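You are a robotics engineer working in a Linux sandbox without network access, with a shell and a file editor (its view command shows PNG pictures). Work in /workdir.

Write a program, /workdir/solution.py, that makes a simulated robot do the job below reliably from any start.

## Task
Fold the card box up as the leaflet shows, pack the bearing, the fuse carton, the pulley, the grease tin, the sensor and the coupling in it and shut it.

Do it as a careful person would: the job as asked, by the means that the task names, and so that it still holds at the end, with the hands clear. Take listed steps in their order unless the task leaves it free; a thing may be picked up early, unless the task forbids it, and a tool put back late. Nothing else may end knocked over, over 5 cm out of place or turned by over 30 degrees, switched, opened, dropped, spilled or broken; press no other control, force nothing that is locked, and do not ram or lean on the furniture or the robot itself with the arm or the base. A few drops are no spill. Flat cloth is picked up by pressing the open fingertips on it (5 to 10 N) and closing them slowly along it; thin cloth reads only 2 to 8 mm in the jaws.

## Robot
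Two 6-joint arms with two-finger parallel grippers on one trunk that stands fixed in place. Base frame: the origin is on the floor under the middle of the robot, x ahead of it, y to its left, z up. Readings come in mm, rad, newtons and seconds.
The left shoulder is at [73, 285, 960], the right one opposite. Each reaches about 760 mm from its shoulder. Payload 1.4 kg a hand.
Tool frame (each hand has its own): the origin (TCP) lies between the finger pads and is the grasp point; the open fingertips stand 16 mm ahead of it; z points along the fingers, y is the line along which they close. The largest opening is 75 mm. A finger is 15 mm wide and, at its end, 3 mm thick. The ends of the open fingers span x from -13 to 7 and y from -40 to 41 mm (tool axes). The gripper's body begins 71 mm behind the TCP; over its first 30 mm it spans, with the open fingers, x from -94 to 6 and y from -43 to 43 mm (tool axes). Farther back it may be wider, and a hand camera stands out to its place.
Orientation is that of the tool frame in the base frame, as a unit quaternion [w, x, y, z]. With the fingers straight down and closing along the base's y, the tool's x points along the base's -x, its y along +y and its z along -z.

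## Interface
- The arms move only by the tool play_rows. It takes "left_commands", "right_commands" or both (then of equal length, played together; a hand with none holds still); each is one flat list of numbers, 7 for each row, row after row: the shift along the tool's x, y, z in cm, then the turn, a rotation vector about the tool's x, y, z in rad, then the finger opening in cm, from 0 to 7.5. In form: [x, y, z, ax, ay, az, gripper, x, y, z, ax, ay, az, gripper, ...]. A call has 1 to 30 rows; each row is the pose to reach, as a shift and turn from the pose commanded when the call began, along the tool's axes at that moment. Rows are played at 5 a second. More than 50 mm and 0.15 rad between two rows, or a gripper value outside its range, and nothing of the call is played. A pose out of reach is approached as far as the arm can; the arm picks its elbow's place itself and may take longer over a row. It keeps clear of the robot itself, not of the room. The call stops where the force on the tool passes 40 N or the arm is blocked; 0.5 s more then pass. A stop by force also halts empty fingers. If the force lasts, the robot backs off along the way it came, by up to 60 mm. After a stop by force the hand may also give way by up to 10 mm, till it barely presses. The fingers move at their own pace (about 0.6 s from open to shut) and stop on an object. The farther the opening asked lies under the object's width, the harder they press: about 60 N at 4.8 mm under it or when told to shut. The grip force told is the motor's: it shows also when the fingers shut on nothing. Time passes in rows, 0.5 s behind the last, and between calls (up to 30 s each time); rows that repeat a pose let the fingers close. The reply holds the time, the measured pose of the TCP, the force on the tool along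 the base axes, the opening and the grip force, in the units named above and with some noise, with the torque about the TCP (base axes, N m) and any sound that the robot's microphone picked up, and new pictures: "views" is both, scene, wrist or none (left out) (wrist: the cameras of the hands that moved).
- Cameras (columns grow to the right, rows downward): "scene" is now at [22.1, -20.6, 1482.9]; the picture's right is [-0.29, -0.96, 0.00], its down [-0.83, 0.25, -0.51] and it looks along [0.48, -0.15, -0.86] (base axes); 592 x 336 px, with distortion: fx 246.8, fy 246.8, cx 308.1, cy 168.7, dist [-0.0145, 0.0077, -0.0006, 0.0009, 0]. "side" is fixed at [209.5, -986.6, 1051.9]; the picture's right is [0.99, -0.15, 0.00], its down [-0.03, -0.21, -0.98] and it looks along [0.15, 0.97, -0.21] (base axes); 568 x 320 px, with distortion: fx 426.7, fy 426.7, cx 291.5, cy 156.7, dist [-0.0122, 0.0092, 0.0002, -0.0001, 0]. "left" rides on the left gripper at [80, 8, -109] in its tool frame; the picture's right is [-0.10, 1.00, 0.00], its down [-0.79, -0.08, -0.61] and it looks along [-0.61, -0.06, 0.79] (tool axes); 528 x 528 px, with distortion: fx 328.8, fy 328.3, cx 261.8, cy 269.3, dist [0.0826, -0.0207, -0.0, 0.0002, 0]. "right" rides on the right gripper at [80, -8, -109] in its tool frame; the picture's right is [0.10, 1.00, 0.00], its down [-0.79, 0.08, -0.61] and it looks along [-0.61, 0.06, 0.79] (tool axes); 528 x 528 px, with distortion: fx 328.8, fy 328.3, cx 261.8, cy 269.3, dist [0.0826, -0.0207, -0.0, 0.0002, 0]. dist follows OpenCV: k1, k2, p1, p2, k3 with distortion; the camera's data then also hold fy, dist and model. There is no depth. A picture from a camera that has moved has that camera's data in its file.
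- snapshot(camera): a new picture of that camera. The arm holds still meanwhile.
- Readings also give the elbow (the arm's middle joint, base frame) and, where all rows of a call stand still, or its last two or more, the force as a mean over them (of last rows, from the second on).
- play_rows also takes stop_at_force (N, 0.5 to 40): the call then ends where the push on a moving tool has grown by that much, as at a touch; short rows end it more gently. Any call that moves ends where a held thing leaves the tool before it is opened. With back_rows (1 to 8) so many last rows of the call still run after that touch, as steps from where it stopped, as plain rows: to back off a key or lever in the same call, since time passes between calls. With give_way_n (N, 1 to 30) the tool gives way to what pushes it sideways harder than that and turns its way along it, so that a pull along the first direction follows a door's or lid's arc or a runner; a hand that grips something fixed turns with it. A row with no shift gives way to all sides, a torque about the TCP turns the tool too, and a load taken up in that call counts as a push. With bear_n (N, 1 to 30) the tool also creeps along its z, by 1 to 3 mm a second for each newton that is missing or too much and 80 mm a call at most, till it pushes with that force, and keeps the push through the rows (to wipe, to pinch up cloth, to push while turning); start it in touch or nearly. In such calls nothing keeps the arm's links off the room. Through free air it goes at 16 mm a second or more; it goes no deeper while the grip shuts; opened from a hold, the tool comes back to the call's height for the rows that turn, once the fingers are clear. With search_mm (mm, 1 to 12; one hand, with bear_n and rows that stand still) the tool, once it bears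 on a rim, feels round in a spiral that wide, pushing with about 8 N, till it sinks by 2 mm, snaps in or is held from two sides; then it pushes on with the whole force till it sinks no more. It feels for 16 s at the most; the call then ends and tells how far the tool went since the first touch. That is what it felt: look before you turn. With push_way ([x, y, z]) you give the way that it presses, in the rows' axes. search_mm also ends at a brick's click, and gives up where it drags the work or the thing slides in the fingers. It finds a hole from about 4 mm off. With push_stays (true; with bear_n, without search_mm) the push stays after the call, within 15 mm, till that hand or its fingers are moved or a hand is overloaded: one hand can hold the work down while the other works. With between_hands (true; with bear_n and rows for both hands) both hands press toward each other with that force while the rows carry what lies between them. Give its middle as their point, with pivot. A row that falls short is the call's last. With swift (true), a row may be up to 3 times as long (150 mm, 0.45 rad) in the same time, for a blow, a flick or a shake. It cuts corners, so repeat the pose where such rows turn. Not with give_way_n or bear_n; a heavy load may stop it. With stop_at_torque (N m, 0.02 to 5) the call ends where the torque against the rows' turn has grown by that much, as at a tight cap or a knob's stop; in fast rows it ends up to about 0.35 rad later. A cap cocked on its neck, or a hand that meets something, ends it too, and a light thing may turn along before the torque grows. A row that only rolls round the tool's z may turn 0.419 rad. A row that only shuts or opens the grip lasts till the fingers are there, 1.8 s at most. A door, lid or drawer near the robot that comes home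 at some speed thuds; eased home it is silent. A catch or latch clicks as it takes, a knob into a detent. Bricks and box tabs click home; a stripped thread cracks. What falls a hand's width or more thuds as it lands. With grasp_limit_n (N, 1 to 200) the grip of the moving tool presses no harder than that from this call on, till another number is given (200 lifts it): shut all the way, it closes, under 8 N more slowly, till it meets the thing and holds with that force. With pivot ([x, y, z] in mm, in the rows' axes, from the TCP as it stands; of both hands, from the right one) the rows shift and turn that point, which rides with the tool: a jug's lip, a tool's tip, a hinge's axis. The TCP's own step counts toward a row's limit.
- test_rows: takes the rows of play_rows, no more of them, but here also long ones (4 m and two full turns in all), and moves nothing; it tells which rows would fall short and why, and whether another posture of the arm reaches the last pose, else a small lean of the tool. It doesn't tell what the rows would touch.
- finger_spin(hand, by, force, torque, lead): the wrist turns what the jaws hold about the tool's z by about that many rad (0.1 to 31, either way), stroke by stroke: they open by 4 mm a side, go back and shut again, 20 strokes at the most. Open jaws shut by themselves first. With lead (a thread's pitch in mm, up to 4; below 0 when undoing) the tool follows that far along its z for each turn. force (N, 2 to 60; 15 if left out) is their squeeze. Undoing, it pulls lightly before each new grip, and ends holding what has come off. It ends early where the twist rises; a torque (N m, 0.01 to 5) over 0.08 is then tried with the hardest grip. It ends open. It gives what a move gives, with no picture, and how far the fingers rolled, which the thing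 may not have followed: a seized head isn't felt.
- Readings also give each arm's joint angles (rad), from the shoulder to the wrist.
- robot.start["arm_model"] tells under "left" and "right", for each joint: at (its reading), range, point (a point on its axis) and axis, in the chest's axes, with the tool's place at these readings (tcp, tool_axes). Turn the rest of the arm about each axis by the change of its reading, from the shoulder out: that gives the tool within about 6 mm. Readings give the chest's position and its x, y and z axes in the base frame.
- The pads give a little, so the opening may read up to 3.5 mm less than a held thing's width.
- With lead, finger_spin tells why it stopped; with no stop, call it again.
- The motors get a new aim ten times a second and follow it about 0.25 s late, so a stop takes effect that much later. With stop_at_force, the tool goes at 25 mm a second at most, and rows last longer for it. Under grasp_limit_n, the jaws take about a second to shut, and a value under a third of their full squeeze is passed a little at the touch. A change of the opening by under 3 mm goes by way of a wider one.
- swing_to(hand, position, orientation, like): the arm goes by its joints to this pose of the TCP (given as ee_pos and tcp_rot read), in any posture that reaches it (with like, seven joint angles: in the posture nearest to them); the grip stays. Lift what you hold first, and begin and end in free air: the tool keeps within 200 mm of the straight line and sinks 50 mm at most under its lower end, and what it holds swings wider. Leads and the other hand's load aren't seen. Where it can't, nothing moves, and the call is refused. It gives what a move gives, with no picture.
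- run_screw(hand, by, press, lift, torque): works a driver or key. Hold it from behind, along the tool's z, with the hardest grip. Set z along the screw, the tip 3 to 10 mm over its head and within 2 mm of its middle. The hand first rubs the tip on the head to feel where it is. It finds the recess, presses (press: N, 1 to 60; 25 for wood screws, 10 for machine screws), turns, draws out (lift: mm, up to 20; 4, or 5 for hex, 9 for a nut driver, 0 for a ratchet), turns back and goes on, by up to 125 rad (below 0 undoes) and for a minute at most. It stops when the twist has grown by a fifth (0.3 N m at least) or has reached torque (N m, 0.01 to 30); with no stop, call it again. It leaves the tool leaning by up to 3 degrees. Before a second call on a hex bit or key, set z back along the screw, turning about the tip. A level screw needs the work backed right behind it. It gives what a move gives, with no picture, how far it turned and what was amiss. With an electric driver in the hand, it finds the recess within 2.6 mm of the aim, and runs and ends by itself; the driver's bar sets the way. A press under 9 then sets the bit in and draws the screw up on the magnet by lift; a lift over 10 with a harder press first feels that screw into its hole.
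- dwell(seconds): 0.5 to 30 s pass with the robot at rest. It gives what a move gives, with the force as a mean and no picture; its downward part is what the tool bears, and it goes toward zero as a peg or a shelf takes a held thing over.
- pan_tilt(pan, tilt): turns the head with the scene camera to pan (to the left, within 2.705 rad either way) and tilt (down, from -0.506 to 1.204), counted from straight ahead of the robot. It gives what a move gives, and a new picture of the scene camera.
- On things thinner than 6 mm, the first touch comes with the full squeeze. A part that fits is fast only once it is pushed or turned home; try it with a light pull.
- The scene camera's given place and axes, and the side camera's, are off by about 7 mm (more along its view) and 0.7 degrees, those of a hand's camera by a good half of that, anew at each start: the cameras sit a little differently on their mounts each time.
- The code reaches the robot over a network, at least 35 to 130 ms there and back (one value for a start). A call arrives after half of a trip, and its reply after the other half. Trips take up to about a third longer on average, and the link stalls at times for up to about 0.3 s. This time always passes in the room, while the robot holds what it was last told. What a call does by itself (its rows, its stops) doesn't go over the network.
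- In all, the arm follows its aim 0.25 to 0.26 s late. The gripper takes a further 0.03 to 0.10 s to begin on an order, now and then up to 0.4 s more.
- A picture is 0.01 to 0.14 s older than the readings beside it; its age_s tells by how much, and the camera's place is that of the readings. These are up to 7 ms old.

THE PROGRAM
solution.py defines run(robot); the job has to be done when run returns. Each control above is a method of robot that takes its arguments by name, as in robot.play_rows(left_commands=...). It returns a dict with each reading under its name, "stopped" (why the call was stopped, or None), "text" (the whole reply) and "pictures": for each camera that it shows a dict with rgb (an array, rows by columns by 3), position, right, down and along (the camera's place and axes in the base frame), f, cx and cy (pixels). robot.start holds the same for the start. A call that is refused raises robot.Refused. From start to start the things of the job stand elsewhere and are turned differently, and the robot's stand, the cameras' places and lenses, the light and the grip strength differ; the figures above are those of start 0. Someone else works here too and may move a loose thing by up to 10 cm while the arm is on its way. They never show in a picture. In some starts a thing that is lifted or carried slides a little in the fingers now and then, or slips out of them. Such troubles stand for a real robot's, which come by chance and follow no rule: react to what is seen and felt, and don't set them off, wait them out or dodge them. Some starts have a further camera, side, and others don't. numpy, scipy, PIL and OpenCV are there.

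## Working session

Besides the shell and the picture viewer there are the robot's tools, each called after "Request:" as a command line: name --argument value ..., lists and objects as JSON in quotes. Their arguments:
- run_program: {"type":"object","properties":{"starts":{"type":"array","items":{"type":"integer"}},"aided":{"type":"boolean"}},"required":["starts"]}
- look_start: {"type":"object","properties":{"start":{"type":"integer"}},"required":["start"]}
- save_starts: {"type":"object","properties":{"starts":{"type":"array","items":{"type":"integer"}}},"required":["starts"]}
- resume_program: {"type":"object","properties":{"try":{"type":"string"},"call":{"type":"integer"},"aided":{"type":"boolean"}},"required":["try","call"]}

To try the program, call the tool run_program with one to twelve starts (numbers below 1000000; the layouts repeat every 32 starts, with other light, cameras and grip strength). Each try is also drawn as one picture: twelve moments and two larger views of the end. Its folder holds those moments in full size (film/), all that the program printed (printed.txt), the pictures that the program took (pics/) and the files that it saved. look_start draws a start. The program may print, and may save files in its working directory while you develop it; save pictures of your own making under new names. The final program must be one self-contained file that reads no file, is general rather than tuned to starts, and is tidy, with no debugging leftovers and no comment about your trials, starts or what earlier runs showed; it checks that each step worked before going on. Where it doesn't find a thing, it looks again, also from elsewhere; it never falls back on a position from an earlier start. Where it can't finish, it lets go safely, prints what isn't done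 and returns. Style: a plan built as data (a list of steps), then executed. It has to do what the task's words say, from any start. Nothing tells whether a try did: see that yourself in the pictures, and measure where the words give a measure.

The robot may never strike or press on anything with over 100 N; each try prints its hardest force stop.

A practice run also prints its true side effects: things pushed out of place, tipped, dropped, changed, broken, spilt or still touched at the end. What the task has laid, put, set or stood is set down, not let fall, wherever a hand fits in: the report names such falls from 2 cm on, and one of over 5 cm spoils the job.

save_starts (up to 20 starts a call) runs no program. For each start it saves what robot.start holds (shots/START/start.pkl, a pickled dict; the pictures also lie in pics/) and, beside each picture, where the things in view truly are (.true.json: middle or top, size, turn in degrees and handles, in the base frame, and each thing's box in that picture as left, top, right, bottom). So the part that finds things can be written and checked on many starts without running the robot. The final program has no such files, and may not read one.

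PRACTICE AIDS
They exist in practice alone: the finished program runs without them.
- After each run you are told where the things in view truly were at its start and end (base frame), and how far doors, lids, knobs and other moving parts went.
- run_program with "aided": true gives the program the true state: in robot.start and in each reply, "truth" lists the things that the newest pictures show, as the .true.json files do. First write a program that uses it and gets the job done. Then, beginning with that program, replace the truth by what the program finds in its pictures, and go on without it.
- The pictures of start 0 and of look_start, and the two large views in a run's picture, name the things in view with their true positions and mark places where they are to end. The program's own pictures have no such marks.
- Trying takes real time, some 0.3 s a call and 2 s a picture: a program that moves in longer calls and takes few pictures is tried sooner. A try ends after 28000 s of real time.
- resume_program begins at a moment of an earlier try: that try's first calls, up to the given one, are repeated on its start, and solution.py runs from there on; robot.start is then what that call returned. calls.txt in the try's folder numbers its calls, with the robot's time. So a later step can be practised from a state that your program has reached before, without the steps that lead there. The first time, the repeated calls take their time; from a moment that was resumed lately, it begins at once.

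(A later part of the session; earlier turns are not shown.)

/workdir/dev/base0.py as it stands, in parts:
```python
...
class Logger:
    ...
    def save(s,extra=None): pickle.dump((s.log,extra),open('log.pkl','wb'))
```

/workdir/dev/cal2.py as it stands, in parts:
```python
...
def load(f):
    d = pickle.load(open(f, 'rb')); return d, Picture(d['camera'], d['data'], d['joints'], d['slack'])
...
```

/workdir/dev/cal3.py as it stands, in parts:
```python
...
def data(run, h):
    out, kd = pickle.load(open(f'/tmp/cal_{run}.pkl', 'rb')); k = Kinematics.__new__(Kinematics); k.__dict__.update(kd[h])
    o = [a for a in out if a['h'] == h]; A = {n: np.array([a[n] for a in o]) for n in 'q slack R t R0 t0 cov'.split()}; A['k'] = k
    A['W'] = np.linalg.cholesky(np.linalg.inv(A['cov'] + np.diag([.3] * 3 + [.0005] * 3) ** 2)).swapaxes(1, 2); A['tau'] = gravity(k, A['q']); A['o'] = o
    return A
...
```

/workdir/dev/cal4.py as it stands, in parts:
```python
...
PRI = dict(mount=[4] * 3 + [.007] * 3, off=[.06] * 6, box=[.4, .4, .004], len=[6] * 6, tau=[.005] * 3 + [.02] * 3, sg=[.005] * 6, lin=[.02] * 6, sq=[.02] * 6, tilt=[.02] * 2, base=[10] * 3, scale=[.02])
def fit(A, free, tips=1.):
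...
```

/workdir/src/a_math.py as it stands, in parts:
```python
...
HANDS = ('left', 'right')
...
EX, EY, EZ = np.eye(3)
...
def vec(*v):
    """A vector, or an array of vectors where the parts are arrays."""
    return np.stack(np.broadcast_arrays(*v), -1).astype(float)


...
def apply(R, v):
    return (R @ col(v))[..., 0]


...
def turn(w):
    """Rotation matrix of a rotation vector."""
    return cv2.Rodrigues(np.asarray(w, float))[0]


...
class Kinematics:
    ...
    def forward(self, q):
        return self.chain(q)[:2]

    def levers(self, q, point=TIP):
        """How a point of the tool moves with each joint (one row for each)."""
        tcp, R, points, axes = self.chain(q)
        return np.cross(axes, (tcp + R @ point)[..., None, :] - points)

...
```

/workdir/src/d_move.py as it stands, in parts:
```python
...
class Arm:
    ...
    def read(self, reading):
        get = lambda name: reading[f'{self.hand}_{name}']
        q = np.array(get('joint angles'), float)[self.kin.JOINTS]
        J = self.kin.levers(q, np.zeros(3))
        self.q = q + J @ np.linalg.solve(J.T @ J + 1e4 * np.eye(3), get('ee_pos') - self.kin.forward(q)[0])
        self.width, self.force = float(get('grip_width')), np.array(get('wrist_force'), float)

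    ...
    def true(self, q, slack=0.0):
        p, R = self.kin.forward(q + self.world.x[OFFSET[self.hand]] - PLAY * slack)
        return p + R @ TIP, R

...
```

```bash
cd /workdir && cat > dev/cal5.py <<'E'
exec(open('/workdir/dev/cal4.py').read().split("if __name__")[0])
D = [data(run, h) for run in ('060_start30', '060_start3', '060_start9') for h in HANDS]
for com, W in ((-110, 1.), (-150, 1.), (-80, 1.)):
  for A in D:
    A['tau'] = apply(A['k'].levers(A['q'], vec(-15, 0, com)), -EZ * W * 10) / 1000
  PRI['tau'] = [.005] * 3 + [.02] * 3
  R = [fit(A, ['base', 'tilt', 'tau']) for A in D]; print(com, np.array([r[1] for r in R]), np.median([r[0]['tau'] for r in R], 0) * 1000)
for A in D: A['tau'] = apply(A['k'].levers(A['q'], vec(-15, 0, -110)), -EZ * 10) / 1000
R = [fit(A, ['base', 'tilt', 'tau']) for A in D]
for A, (P, chi, tip, uv) in zip(D, R):
    k = A['k']; q = A['q']; dq = P['off'] + P['tau'] * A['tau']; B = turn(np.r_[P['tilt'], 0])
    (p0, R0), (p1, R1) = k.forward(q), k.forward(q + dq); p1 = (p1 - k.foot) @ B.T + k.foot + P['base']
    print('off', P['off'] * 1000, 'base', P['base'], P['tilt'] * 1000, 'raw err mean', (p1 - p0).mean(0), 'sd', (p1 - p0).std(0), 'tips', uv, 'mount', P['mount'] * [1, 1, 1, 57, 57, 57])
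E
python3 dev/cal5.py
```

```text
Traceback (most recent call last):
  File "/workdir/dev/cal5.py", line 1, in <module>
    exec(open('/workdir/dev/cal4.py').read().split("if __name__")[0])
    ~~~~^^^^^^^^^^^^^^^^^^^^^^^^^^^^^^^^^^^^^^^^^^^^^^^^^^^^^^^^^^^^^
  File "<string>", line 1
    exec(open('/workdir/dev/cal3.py').read().split("
                                                   ^
SyntaxError: unterminated string literal (detected at line 1)
```

```bash
cd /workdir && sed -i '1s/.*/exec(open("\/workdir\/dev\/cal4.py").read().rsplit("if __name__", 1)[0])/' dev/cal5.py && python3 dev/cal5.py
```

```text
-110 [12.5 18.1 11.9 14.3 13.4 12.7] [-0.   1.9 -0.8  8.6 13.  -2.3]
-150 [14.  18.6 12.5 16.1 14.5 14.2] [-0.   1.9 -0.9 11.3 17.7 -3.2]
-80 [12.4 18.1 11.9 14.1 13.7 12.5] [-0.   1.9 -0.9  7.1  9.4 -1.3]
off [ -6.2  14.1   3.8  -8.7 -33.3 -80. ] base [-2.  -0.3 -2. ] [  0.9 -29.6] raw err mean [-0.9  0.  -1.2] sd [1.9 2.  2.6] tips [ 1.7  0.6  2.2 -1.3] mount [-4.2  4.  -3.1  0.3  0.6 -0.2]
off [ -6.8   7.    0.8  94.2  -5.7 -62.2] base [19.   3.9 -7.4] [ -3.6 -22.4] raw err mean [  7.4 -11.3 -11.7] sd [4.8 5.1 7. ] tips [-2.  -1.  -0.4 -0.4] mount [ 4.9  2.5 -5.9  0.5 -0.4  0.3]
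off [  2.3   4.4  12.9  56.3 -12.2  69.5] base [15.2  7.2 -3.6] [ -7.9 -23.3] raw err mean [ 1.9  7.6 -1.7] sd [3.  4.9 3.8] tips [-0.3  1.5 -0.5  2.2] mount [ 2.7 -1.3 -8.6  0.  -0.1  0. ]
off [ -14.6    6.7    2.3   71.9  -11.  -117.1] base [12.6  5.7 -3.5] [ -4.7 -16.3] raw err mean [  7.6  -9.5 -11.1] sd [3.1 3.9 4. ] tips [-0.3  1.5 -0.2  1.1] mount [ 2.8 -5.1  2.  -0.   0.2  0.1]
off [ 3.8 18.3 -4.1  7.3 11.3 25.7] base [-0.9  1.1 -2.8] [ -2.6 -28.6] raw err mean [-1.   2.1 -2.2] sd [0.9 0.9 1.4] tips [ 1.8  1.2  2.2 -0.2] mount [-2.5 -3.2 -7.4 -0.3  0.8 -0.4]
off [ -2.1   7.4  -0.3  41.3   8.  -54. ] base [ 7.8  3.8 -2.9] [ -0.3 -16.3] raw err mean [ 4.2 -3.7 -3.7] sd [2.4 2.5 3.1] tips [-1.4  0.7 -0.4  1.8] mount [ 2.2 -1.   3.4 -0.2  0.2  0.4]
```

```bash
cd /workdir && ls runs/0[0-5]*/p[0-9]*_*.pkl | grep -v "runs/00[0-6]" | awk -F/ '{print $2"/"$3}' | sed 's/_start30//; s/.pkl//' | tr '\n' ' '; cat dev/mont.py
```

```text
007/p034_left 007/p037_left 007/p039_left 007/p042_left 007/p045_left 007/p048_left 007/p051_left 007/p052_side 008/p046_left 010/p049_left 011/p057_left 011/p097_left 013/p046_left 014/p046_left 015/p079_left 016/p026_scene 017/p026_scene 019/p026_scene 019/p043_left 019/p062_right 020/p026_scene 021/p026_scene 022/p026_scene 023/p026_scene 024/p026_scene 025/p026_scene 026/p026_scene 026/p047_left 027/p048_scene 029/p116_scene 030/p144_right 030/p148_scene 033/p153_left 033/p157_scene 034/p157_left 034/p161_scene 035/p150_scene 037/p199_left 037/p203_scene 038/p189_left 038/p190_right 038/p197_left 038/p201_scene 039/p204_right 039/p208_left 039/p211_scene 040/p200_left 040/p204_scene 043/p209_scene 043/p215_left 043/p219_left 044/p209_scene 045/p209_scene 045/p228_scene 045/p234_scene 046/p213_scene 046/p222_scene 046/p229_scene 047/p221_scene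 047/p228_scene 048/p240_scene 048/p246_scene 048/p258_scene 048/p264_scene 048/p275_scene 048/p292_scene 049/p298_scene 049/p341_right 049/p343_scene 050/p349_scene 050/p374_scene 050/p376_scene 051/p317_scene 051/p319_scene 052/p281_scene 052/p311_scene 052/p313_scene 053/p281_scene 053/p324_right 053/p326_scene 054/p281_scene 054/p304_scene 054/p306_scene 055/p281_scene 056/p281_scene 056/p311_scene 056/p314_scene 057/p281_scene 058/p281_scene 059/p302_scene 059/p305_scene import sys
from PIL import Image, ImageDraw
out=sys.argv[1]; cols=int(sys.argv[2]); fs=sys.argv[3:]
rot=False; sc=1
while fs and fs[0].startswith('-'):
    if fs[0]=='-r': rot=True
    else: sc=float(fs[0][2:])
    fs=fs[1:]
ims=[Image.open(f).convert('RGB') for f in fs]
if rot: ims=[i.rotate(180) if i.width==i.height else i for i in ims]
ims=[i.resize((int(i.width*sc),int(i.height*sc)),Image.LANCZOS) for i in ims]
w=max(i.width for i in ims);h=max(i.height for i in ims)
W=Image.new('RGB',(w*cols,h*((len(ims)+cols-1)//cols)))
for k,(i,f) in enumerate(zip(ims,fs)):
    ImageDraw.Draw(i).text((3,3),f.split('/')[-1][:-4],fill=(255,0,0))
    W.paste(i,((k%cols)*w,(k//cols)*h))
W.save(out)
```

```bash
cd /workdir && python3 dev/mont.py /tmp/m.png 3 -r runs/026*/p047_left.png runs/030*/p144_right.png runs/038*/p190_right.png runs/039*/p204_right.png runs/043*/p215_left.png runs/053*/p324_right.png && python3 - <<'E'
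from PIL import Image
import glob
fs=[glob.glob(f'/workdir/runs/{a}*/p{b}_scene.png')[0] for a,b in (('027','048'),('029','116'),('035','150'),('037','203'),('040','204'),('047','221'),('048','258'),('048','275'),('059','305'))]
W=Image.new('RGB',(600*3,450*3))
for k,f in enumerate(fs): W.paste(Image.open(f).crop((170,70,370,220)).resize((600,450),Image.LANCZOS),(k%3*600,k//3*450))
W.resize((1500,1125)).save('/tmp/m2.png')
E
```

```text
(no output)
```

View /tmp/m.png

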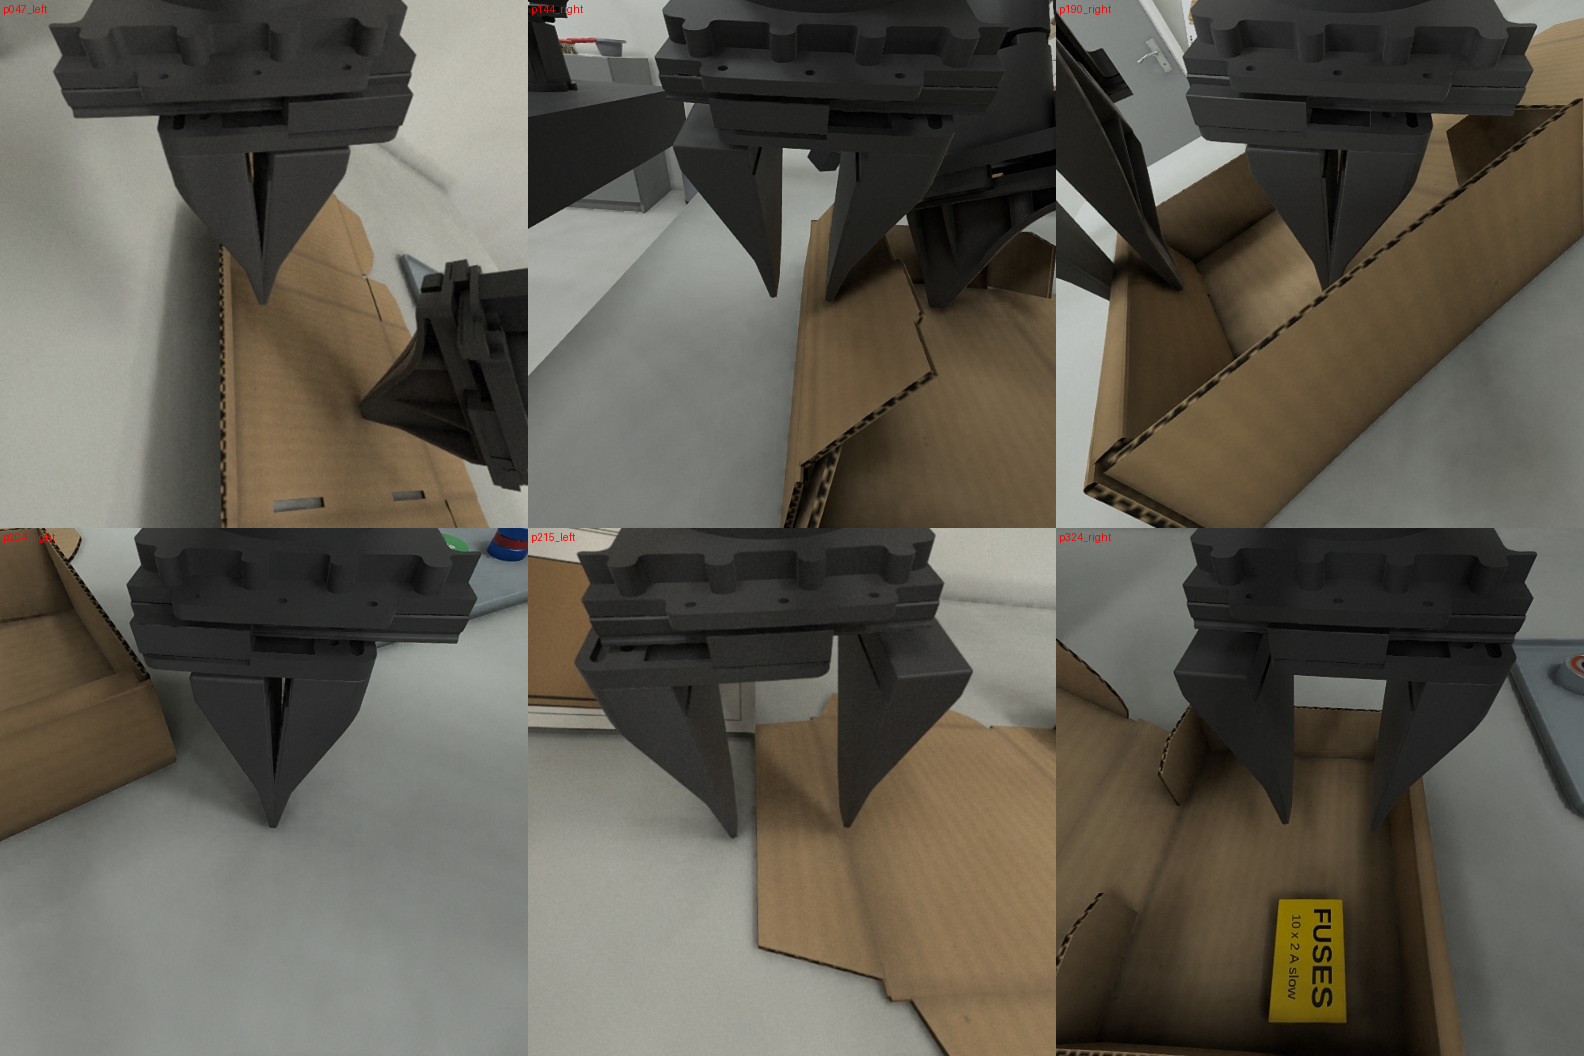

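View /tmp/m2.png

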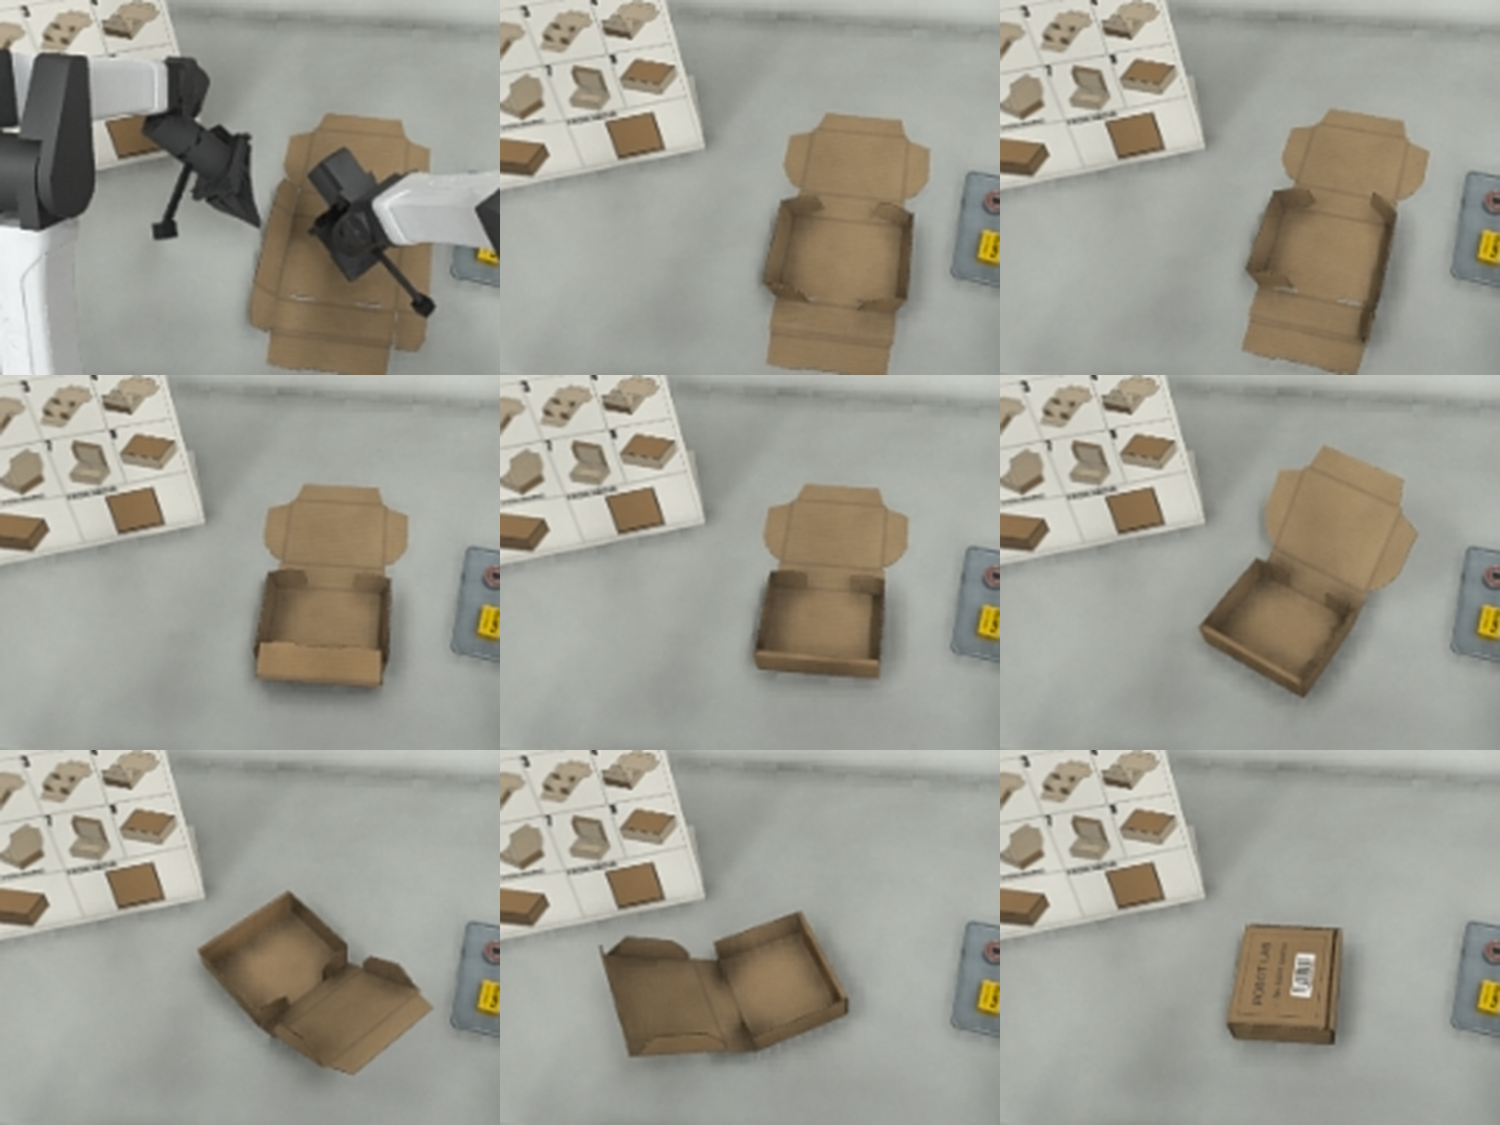

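```bash
cd /workdir && ls shots/0 shots/0/pics && python3 - <<'E'
import pickle, json, glob, numpy as np
from PIL import Image, ImageDraw
W=Image.new('RGB',(400*4,227*4))
for k,s in enumerate(range(0,32,2)):
    st=pickle.load(open(f'shots/{s}/start.pkl','rb')); im=Image.fromarray(st['pictures']['scene']['rgb']).resize((400,227),Image.LANCZOS)
    ImageDraw.Draw(im).text((3,3),str(s),fill=(255,0,0)); W.paste(im,(k%4*400,k//4*227))
W.save('/tmp/m.png')
for s in range(32):
    T={}
    for f in glob.glob(f'shots/{s}/**/*.true.json',recursive=True):
        d=json.load(open(f)); d=d if isinstance(d,list) else d.get('things',d)
        for t in d: T[t['name']]=t
    g=lambda n:(lambda t:f"({t['centre'][0]:.0f},{t['centre'][1]:.0f},{t.get('yaw',0):.0f})" if t else '-')(T.get(n))
    print(s,g('card box'),g('spares tray'),g('card box leaflet'),[n for n in T if not n.startswith('card box') and n not in ('spares tray','bearing','fuse carton','pulley','grease tin','sensor','coupling')], end=' | ' if s%2==0 else '\n')
E
```

```text
shots/0:
pics
start.pkl

shots/0/pics:
000_left.json
000_left.png
000_left.true.json
000_right.json
000_right.png
000_right.true.json
000_scene.json
000_scene.png
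000_scene.true.json
000_side.json
000_side.png
000_side.true.json
0 (368,74,-23) - - [] | 1 (307,73,-76) (403,-271,83) - []
2 (349,152,-64) (398,-188,-92) - [] | 3 (377,257,-95) (539,-157,177) - []
4 (292,209,-93) - - [] | 5 (449,126,-83) - - []
6 (456,82,-58) (490,-263,-130) - [] | 7 (281,185,-93) (491,-206,-170) - []
8 (371,305,-108) - - [] | 9 (392,70,-114) (409,-335,-153) - []
10 (406,299,-120) - - [] | 11 (377,146,-114) (425,-181,-106) - []
12 (390,109,-87) - - [] | 13 (387,190,-108) - - []
14 (403,52,-73) - - [] | 15 (307,58,-91) (354,-215,-102) - []
16 (341,71,-79) - - [] | 17 (461,240,-78) - - []
18 (415,20,25) (389,-367,-124) - [] | 19 (334,281,-94) (413,-112,113) - []
20 (413,164,-97) - - [] | 21 (318,272,41) (426,-182,40) - []
22 (414,91,-117) - - [] | 23 (336,-28,-91) - - []
24 (433,96,-75) (529,-245,-1) - [] | 25 (427,244,-104) (416,-120,31) - []
26 (399,119,-96) - - [] | 27 (395,205,-90) (364,-199,40) - []
28 (348,103,36) - - [] | 29 (396,257,-90) - - []
30 (422,59,-92) (495,-259,172) - [] | 31 (316,230,-113) (409,-144,-51) - []
```

View /tmp/m.png

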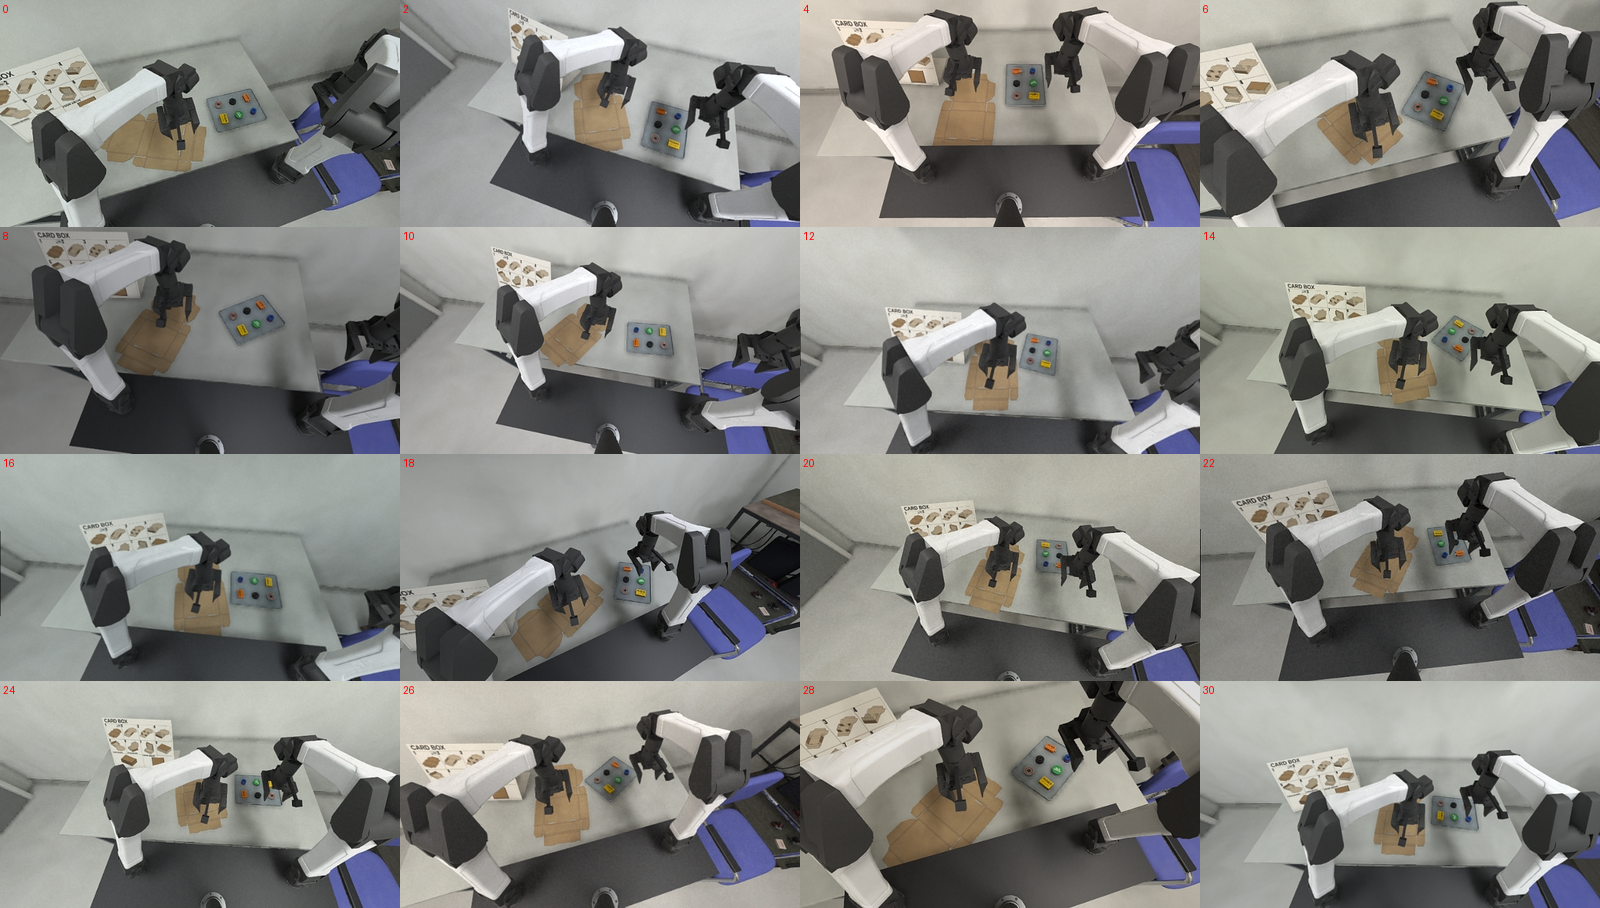

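```bash
cd /workdir && python3 - <<'E'
import pickle, glob, numpy as np
np.set_printoptions(precision=2, suppress=True, linewidth=200)
for run in ('060_start30','060_start3','060_start9'):
  for cam in ('left','right','scene'):
    rows=[]
    for f in sorted(glob.glob(f'runs/{run}/p*_{cam}.pkl'))[:30:3]:
        I=pickle.load(open(f,'rb'))['data']['rgb'].astype(float); g=I.mean(2); h=np.log((I[...,0]+8)/(I[...,2]+8))
        m=(g>np.percentile(g,55))&(abs(h)<.2); t=np.median(I[m],0); grip=I[490:520,200:330].mean((0,1)) if cam!='scene' else t
        c=np.median(I[h>.4],0); rows.append(np.r_[t.mean(),t/t.mean(),grip.mean(),grip/grip.mean(),c/t])
    rows=np.array(rows); print(run,cam,rows.mean(0),'sd',rows.std(0))
E
```

```text
060_start30 left [163.47   1.02   1.02   0.96  39.39   1.03   1.01   0.96   0.89   0.75   0.58] sd [9.63 0.   0.   0.   4.51 0.   0.   0.01 0.04 0.04 0.03]
060_start30 right [129.47   1.     1.02   0.98  29.67   0.99   1.02   0.99   0.84   0.7    0.54] sd [11.5   0.    0.    0.    3.97  0.01  0.    0.01  0.05  0.05  0.03]
060_start30 scene [185.     1.     1.02   0.98 185.     1.     1.02   0.98   0.8    0.67   0.52] sd [0. 0. 0. 0. 0. 0. 0. 0. 0. 0. 0.]
060_start3 left [186.6    1.03   1.01   0.96  56.52   1.03   1.     0.97   0.86   0.72   0.56] sd [9.63 0.   0.   0.   7.97 0.   0.   0.01 0.06 0.05 0.04]
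060_start3 right [157.9    1.02   1.01   0.97  47.89   1.03   1.01   0.96   0.94   0.79   0.61] sd [9.11 0.   0.   0.   7.51 0.   0.   0.01 0.04 0.04 0.03]
060_start3 scene [176.33   0.98   1.01   1.01 176.33   0.98   1.01   1.01   0.77   0.61   0.43] sd [0. 0. 0. 0. 0. 0. 0. 0. 0. 0. 0.]
060_start9 left [142.8    1.04   1.03   0.93  33.92   1.05   1.03   0.92   0.91   0.76   0.58] sd [9.39 0.   0.   0.   5.97 0.01 0.01 0.01 0.05 0.05 0.04]
060_start9 right [161.47   1.04   1.03   0.94  48.6    1.04   1.02   0.94   0.9    0.74   0.58] sd [10.39  0.    0.    0.    7.16  0.    0.    0.01  0.06  0.05  0.04]
060_start9 scene [170.     1.04   1.03   0.93 170.     1.04   1.03   0.93   0.78   0.65   0.49] sd [0. 0. 0. 0. 0. 0. 0. 0. 0. 0. 0.]
```

```bash
cd /workdir; wc -l src/* dev/*; cat src/a_math.py src/b_box.py
```

```text
   162 src/a_math.py
   109 src/b_box.py
    61 src/c_shape.py
    93 src/d_move.py
   180 src/e_cell.py
   653 src/g_fold.py
    93 src/h_pack.py
    11 dev/an1.py
    13 dev/an2.py
    67 dev/base0.py
   195 dev/c_see0.py
    37 dev/cal1.py
    30 dev/cal2.py
    39 dev/cal3.py
    36 dev/cal4.py
    13 dev/cal5.py
   221 dev/e_exp.py
    46 dev/fake.py
    60 dev/flat.py
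    19 dev/grip.py
     2 dev/last.sh
     8 dev/lib.py
     2 dev/mk.sh
    17 dev/mont.py
    20 dev/ortho0.py
    27 dev/ortho1.py
    30 dev/stations.py
    31 dev/t_kin.py
    14 dev/tips.py
   111 dev/x_dev.py
  2400 total
import re
from collections import namedtuple
from functools import partial
from itertools import product

import numpy as np
import cv2
from scipy.ndimage import gaussian_filter, gaussian_filter1d, map_coordinates
from scipy.spatial.distance import cdist
from scipy.spatial.transform import Rotation

HANDS = ('left', 'right')
OTHER = {'left': 'right', 'right': 'left'}
EX, EY, EZ = np.eye(3)
TIP = np.array([1.0, 0.0, 16.0])    # middle of the shut fingertips, tool frame (mm)
DOWN = np.diag([-1.0, 1.0, -1.0])   # fingers down, camera toward the robot


class Trouble(Exception):
    """A step did not work and could not be put right."""


def vec(*v):
    """A vector, or an array of vectors where the parts are arrays."""
    return np.stack(np.broadcast_arrays(*v), -1).astype(float)


def col(a):
    return np.asarray(a, float)[..., None]


def unit(v):
    return v / np.linalg.norm(v, axis=-1, keepdims=True)


def dot(a, b):
    return (a * b).sum(-1)


def apply(R, v):
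    return (R @ col(v))[..., 0]


def inv(R):
    return np.swapaxes(R, -1, -2)


def turn(w):
    """Rotation matrix of a rotation vector."""
    return cv2.Rodrigues(np.asarray(w, float))[0]


def rotvec(R):
    return Rotation.from_matrix(R).as_rotvec()


def about(axis, angle):
    """Rotation matrices about one axis (rad)."""
    x, y, z = axis
    K, a = np.array([[0, -z, y], [z, 0, -x], [-y, x, 0]]), col(col(angle))
    return np.eye(3) + np.sin(a) * K + (1 - np.cos(a)) * (K @ K)


def rx(deg):
    return about(EX, np.radians(deg))


def ry(deg):
    return about(EY, np.radians(deg))


def rz(deg):
    return about(EZ, np.radians(deg))


def sin(deg):
    return np.sin(np.radians(deg))


def cos(deg):
    return np.cos(np.radians(deg))


def wrap(a):
    return (a + np.pi) % (2 * np.pi) - np.pi


def grid(*choices):
    """Every combination of the choices, as one flat array for each."""
    return [a.ravel() for a in np.meshgrid(*[np.array(c, float) for c in choices], indexing='ij')]


def aim(z, x):
    """Tool axes with the fingers along z and the camera side toward x."""
    z, x = np.broadcast_arrays(unit(z), x)
    x = unit(x - z * col(dot(x, z)))
    return np.stack([x, np.cross(z, x), z], -1)


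class Kinematics:
    """Closed-form kinematics of one arm, with the link lengths taken from its arm model."""
    JOINTS = [0, 1, 3, 4, 5, 6]

    def __init__(self, start, hand):
        model = start['arm_model'][hand]
        self.side = 1.0 if hand == 'left' else -1.0
        self.limits = np.array(model['range'], float)[self.JOINTS]
        points = np.array(model['point'], float)[self.JOINTS] + start['chest position']
        axes = np.array(model['axis'], float)[self.JOINTS]
        tcp = np.array(model['tcp'], float) + start['chest position']
        R1, R2, R3, R4, _, R = self._frames(np.array(model['at'], float)[self.JOINTS])
        wrist = points[4] + axes[4] * dot(points[5] - points[4], axes[4])
        self.foot = vec(points[0, 0], points[0, 1], points[1, 2])
        self.links = [Q.T @ d * vec(1, 0, 1) for Q, d in (
            (R1, points[1] - self.foot), (R2, points[2] - points[1]), (R3, points[3] - points[2]),
            (R4, wrist - points[3]), (R, tcp - wrist))]

    def _frames(self, q):
        q1, q2, q3, q4, q5, q6 = np.moveaxis(q, -1, 0)
        R1 = about(EZ, -self.side * q1)
        R2, R3, R4 = R1 @ about(EY, [q2, q2 + q3 - np.pi / 2, q2 + q3 + q4 - np.pi])
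        R5 = R4 @ about(EX, self.side * (q5 - np.pi / 2))
        return R1, R2, R3, R4, R5, R5 @ about(EZ, self.side * q6) @ DOWN

    def chain(self, q):
        """TCP, tool axes, and a point and the direction of each joint axis."""
        R1, R2, R3, R4, R5, R = self._frames(q)
        steps = [Q @ link for Q, link in zip((R1, R2, R3, R4, R), self.links)]
        shoulder, elbow, knuckle, wrist, tcp = self.foot + np.cumsum(steps, 0)
        points = [self.foot + 0 * tcp, shoulder, elbow, knuckle, wrist, wrist]
        axes = [-self.side * R1[..., 2], R1[..., 1], R1[..., 1], R1[..., 1], self.side * R4[..., 0], self.side * R5[..., 2]]
        return tcp, R, np.stack(points, -2), np.stack(axes, -2)

    def forward(self, q):
        return self.chain(q)[:2]

    def levers(self, q, point=TIP):
        """How a point of the tool moves with each joint (one row for each)."""
        tcp, R, points, axes = self.chain(q)
        return np.cross(axes, (tcp + R @ point)[..., None, :] - points)

    def margin(self, q):
        return np.minimum(q - self.limits[:, 0], self.limits[:, 1] - q).min(-1)

    def inverse(self, p, R):
        """Joint angles for a TCP pose, and how far inside their ranges they are (below 0: out of reach)."""
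        offset, upper, fore, neck, tool = self.links
        x, y, z = np.moveaxis(p - R @ tool - self.foot, -1, 0)
        heading = np.arctan2(y, x)
        M = about(EZ, -heading) @ R @ DOWN
        pitch = np.arctan2(M[..., 0, 2], M[..., 2, 2])
        lean = -np.arcsin(np.clip(M[..., 1, 2], -1, 1))
        roll = np.arctan2(M[..., 1, 0], M[..., 1, 1])
        d = vec(np.hypot(x, y), 0, z) - offset - about(EY, pitch) @ neck
        a, b, c = np.linalg.norm(upper), np.linalg.norm(fore), np.linalg.norm(d, axis=-1)
        spare = (a + b - c - 4) / 100
        c = np.clip(c, abs(a - b) + 1, a + b - 1e-3)
        slope = lambda v: np.arctan2(v[..., 0], v[..., 2])
        q2 = slope(d) - np.arccos((a * a + c * c - b * b) / (2 * a * c)) - slope(upper)
        q3 = wrap(slope(unit(d) * col(c) - about(EY, q2) @ upper) - slope(fore) - q2) + np.pi / 2
        q = vec(-self.side * heading, q2, q3, wrap(pitch + np.pi - q2 - q3), self.side * lean + np.pi / 2, self.side * roll)
        return q, np.minimum(spare, self.margin(q))


# ---------------------------------------------------------------------------------------------
# The card box. Box frame: origin on the table under the middle of the base, x to the box's
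# right, y toward its lid, z up. Outlines are those of the flat blank (mm, anticlockwise).
# ---------------------------------------------------------------------------------------------
CARD = 3.0
TABLE = 740.0


def mirrored(outline):
    return [(-x, y) for x, y in outline[::-1]]


def symmetric(half):
    return half + mirrored(half)


SIDE = [(91.5, -73), (140.7, -73), (140.7, 73), (91.5, 73)]
FRONT_EAR = [(95, -73), (95, -133), (129, -133), (138.5, -112), (138.5, -73)]
BACK_EAR = [(95.5, 73), (138.5, 73), (138.5, 112), (130, 131), (95.5, 131)]
WING = [(88, 132), (95, 133.5), (105, 139), (118, 158), (128, 178), (128, 247), (88, 264.4)]
# name: (parent, point on the crease, axis that the fold turns about, outline)
PANELS = {
    'base': (None, None, None, symmetric([(91.5, -76.5), (91.5, 76.5)])),
    'side_r': ('base', (91.5, 0), -EY, SIDE),
    'side_l': ('base', (-91.5, 0), EY, mirrored(SIDE)),
    'ear_fr': ('side_r', (0, -73), -EX, FRONT_EAR),
    'ear_fl': ('side_l', (0, -73), -EX, mirrored(FRONT_EAR)),
    'ear_br': ('side_r', (0, 73), EX, BACK_EAR),
    'ear_bl': ('side_l', (0, 73), EX, mirrored(BACK_EAR)),
    'front': ('base', (0, -76.5), -EX, symmetric([(93, -125.7), (93, -76.5)])),
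    'top': ('front', (0, -125.7), -EX, symmetric([(89.5, -132.5), (89.5, -125.7)])),
    'inner': ('top', (0, -132.5), -EX, symmetric([(86.5, -177.7), (89.3, -132.5)])),
    'back': ('base', (0, 76.5), EX, symmetric([(92, 76.5), (92, 125.7)])),
    'lid': ('back', (0, 125.7), EX, symmetric([(88, 125.7), (88, 270)])),
    'wing_r': ('lid', (88, 0), -EY, WING),
    'wing_l': ('lid', (-88, 0), EY, mirrored(WING)),
    'tuck': ('lid', (0, 270), EX, symmetric([(82.5, 270), (71, 312)])),
}
NAMES = list(PANELS)
FOLDS = NAMES[1:]
TABS = [(35, -181), (65, -181)]
SLOT = [(33, -67.3), (69, -67.3), (69, -72.3), (33, -72.3)]


def panel_poses(angles):
    """(R, t) of every panel in the box frame, for fold angles in degrees (0 where not given)."""
    poses = {'base': (np.eye(3), np.zeros(3))}
    for name in FOLDS:
        parent, point, axis, _ = PANELS[name]
        R, t = poses[parent]
        Q, c = turn(axis * np.radians(angles.get(name, 0.0))), vec(*point, CARD / 2)
        poses[name] = (R @ Q, t + R @ (c - Q @ c))
    return poses


def on_panel(name, angles, x, y, z=CARD / 2):
    """Where the point (x, y, z) of the flat blank lies once it is folded."""
    R, t = panel_poses(angles)[name]
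    return R @ vec(x, y, z) + t


def carried_by(fold):
    """The panels that move when this crease is folded."""
    names = [fold]
    for name in FOLDS:
        if PANELS[name][0] in names:
            names.append(name)
    return names


BOUNDS = np.array([[[*np.min(o, 0), 0], [*np.max(o, 0), CARD]] for *_, o in PANELS.values()])


def block_gaps(centres, low, high):
    """Distance of points from a block; below 0 inside it."""
    d = np.maximum(low - centres, centres - high)
    return np.sqrt(np.square(np.maximum(d, 0)).sum(-1)) + np.minimum(d.max(-1), 0)


def card_gap(balls, angles, touching=(), fingers=0):
    """Least distance of spheres (box frame) from the card; the first few may touch the panels named."""
    least = np.full(balls.shape[:-2], np.inf)
    for bounds, (name, (R, t)) in zip(BOUNDS, panel_poses(angles).items()):
        part = balls[..., fingers if name in touching else 0:, :]
        least = np.minimum(least, (block_gaps((part[..., :3] - t) @ R, *bounds) - part[..., 3]).min(-1))
    return least


class Crease:
    """One crease in the box frame, as the folds before it have placed it."""

    def __init__(self, fold, angles):
        parent, point, axis, outline = PANELS[fold]
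        R, t = panel_poses(angles)[parent]
        self.origin, self.axis, self.up = R @ vec(*point, CARD / 2) + t, R @ axis, R[:, 2]
        self.out = np.cross(self.up, self.axis)
        self.along = R @ np.abs(axis)

    def way(self, angle):
        """The direction in which the panel stands from its crease at that angle."""
        return self.out * col(cos(angle)) + self.up * col(sin(angle))

    def at(self, angle, radius, place):
        return self.origin + col(radius) * self.way(angle) + col(place) * self.along

    def angle(self, p):
        return np.degrees(np.arctan2((p - self.origin) @ self.up, (p - self.origin) @ self.out))
```

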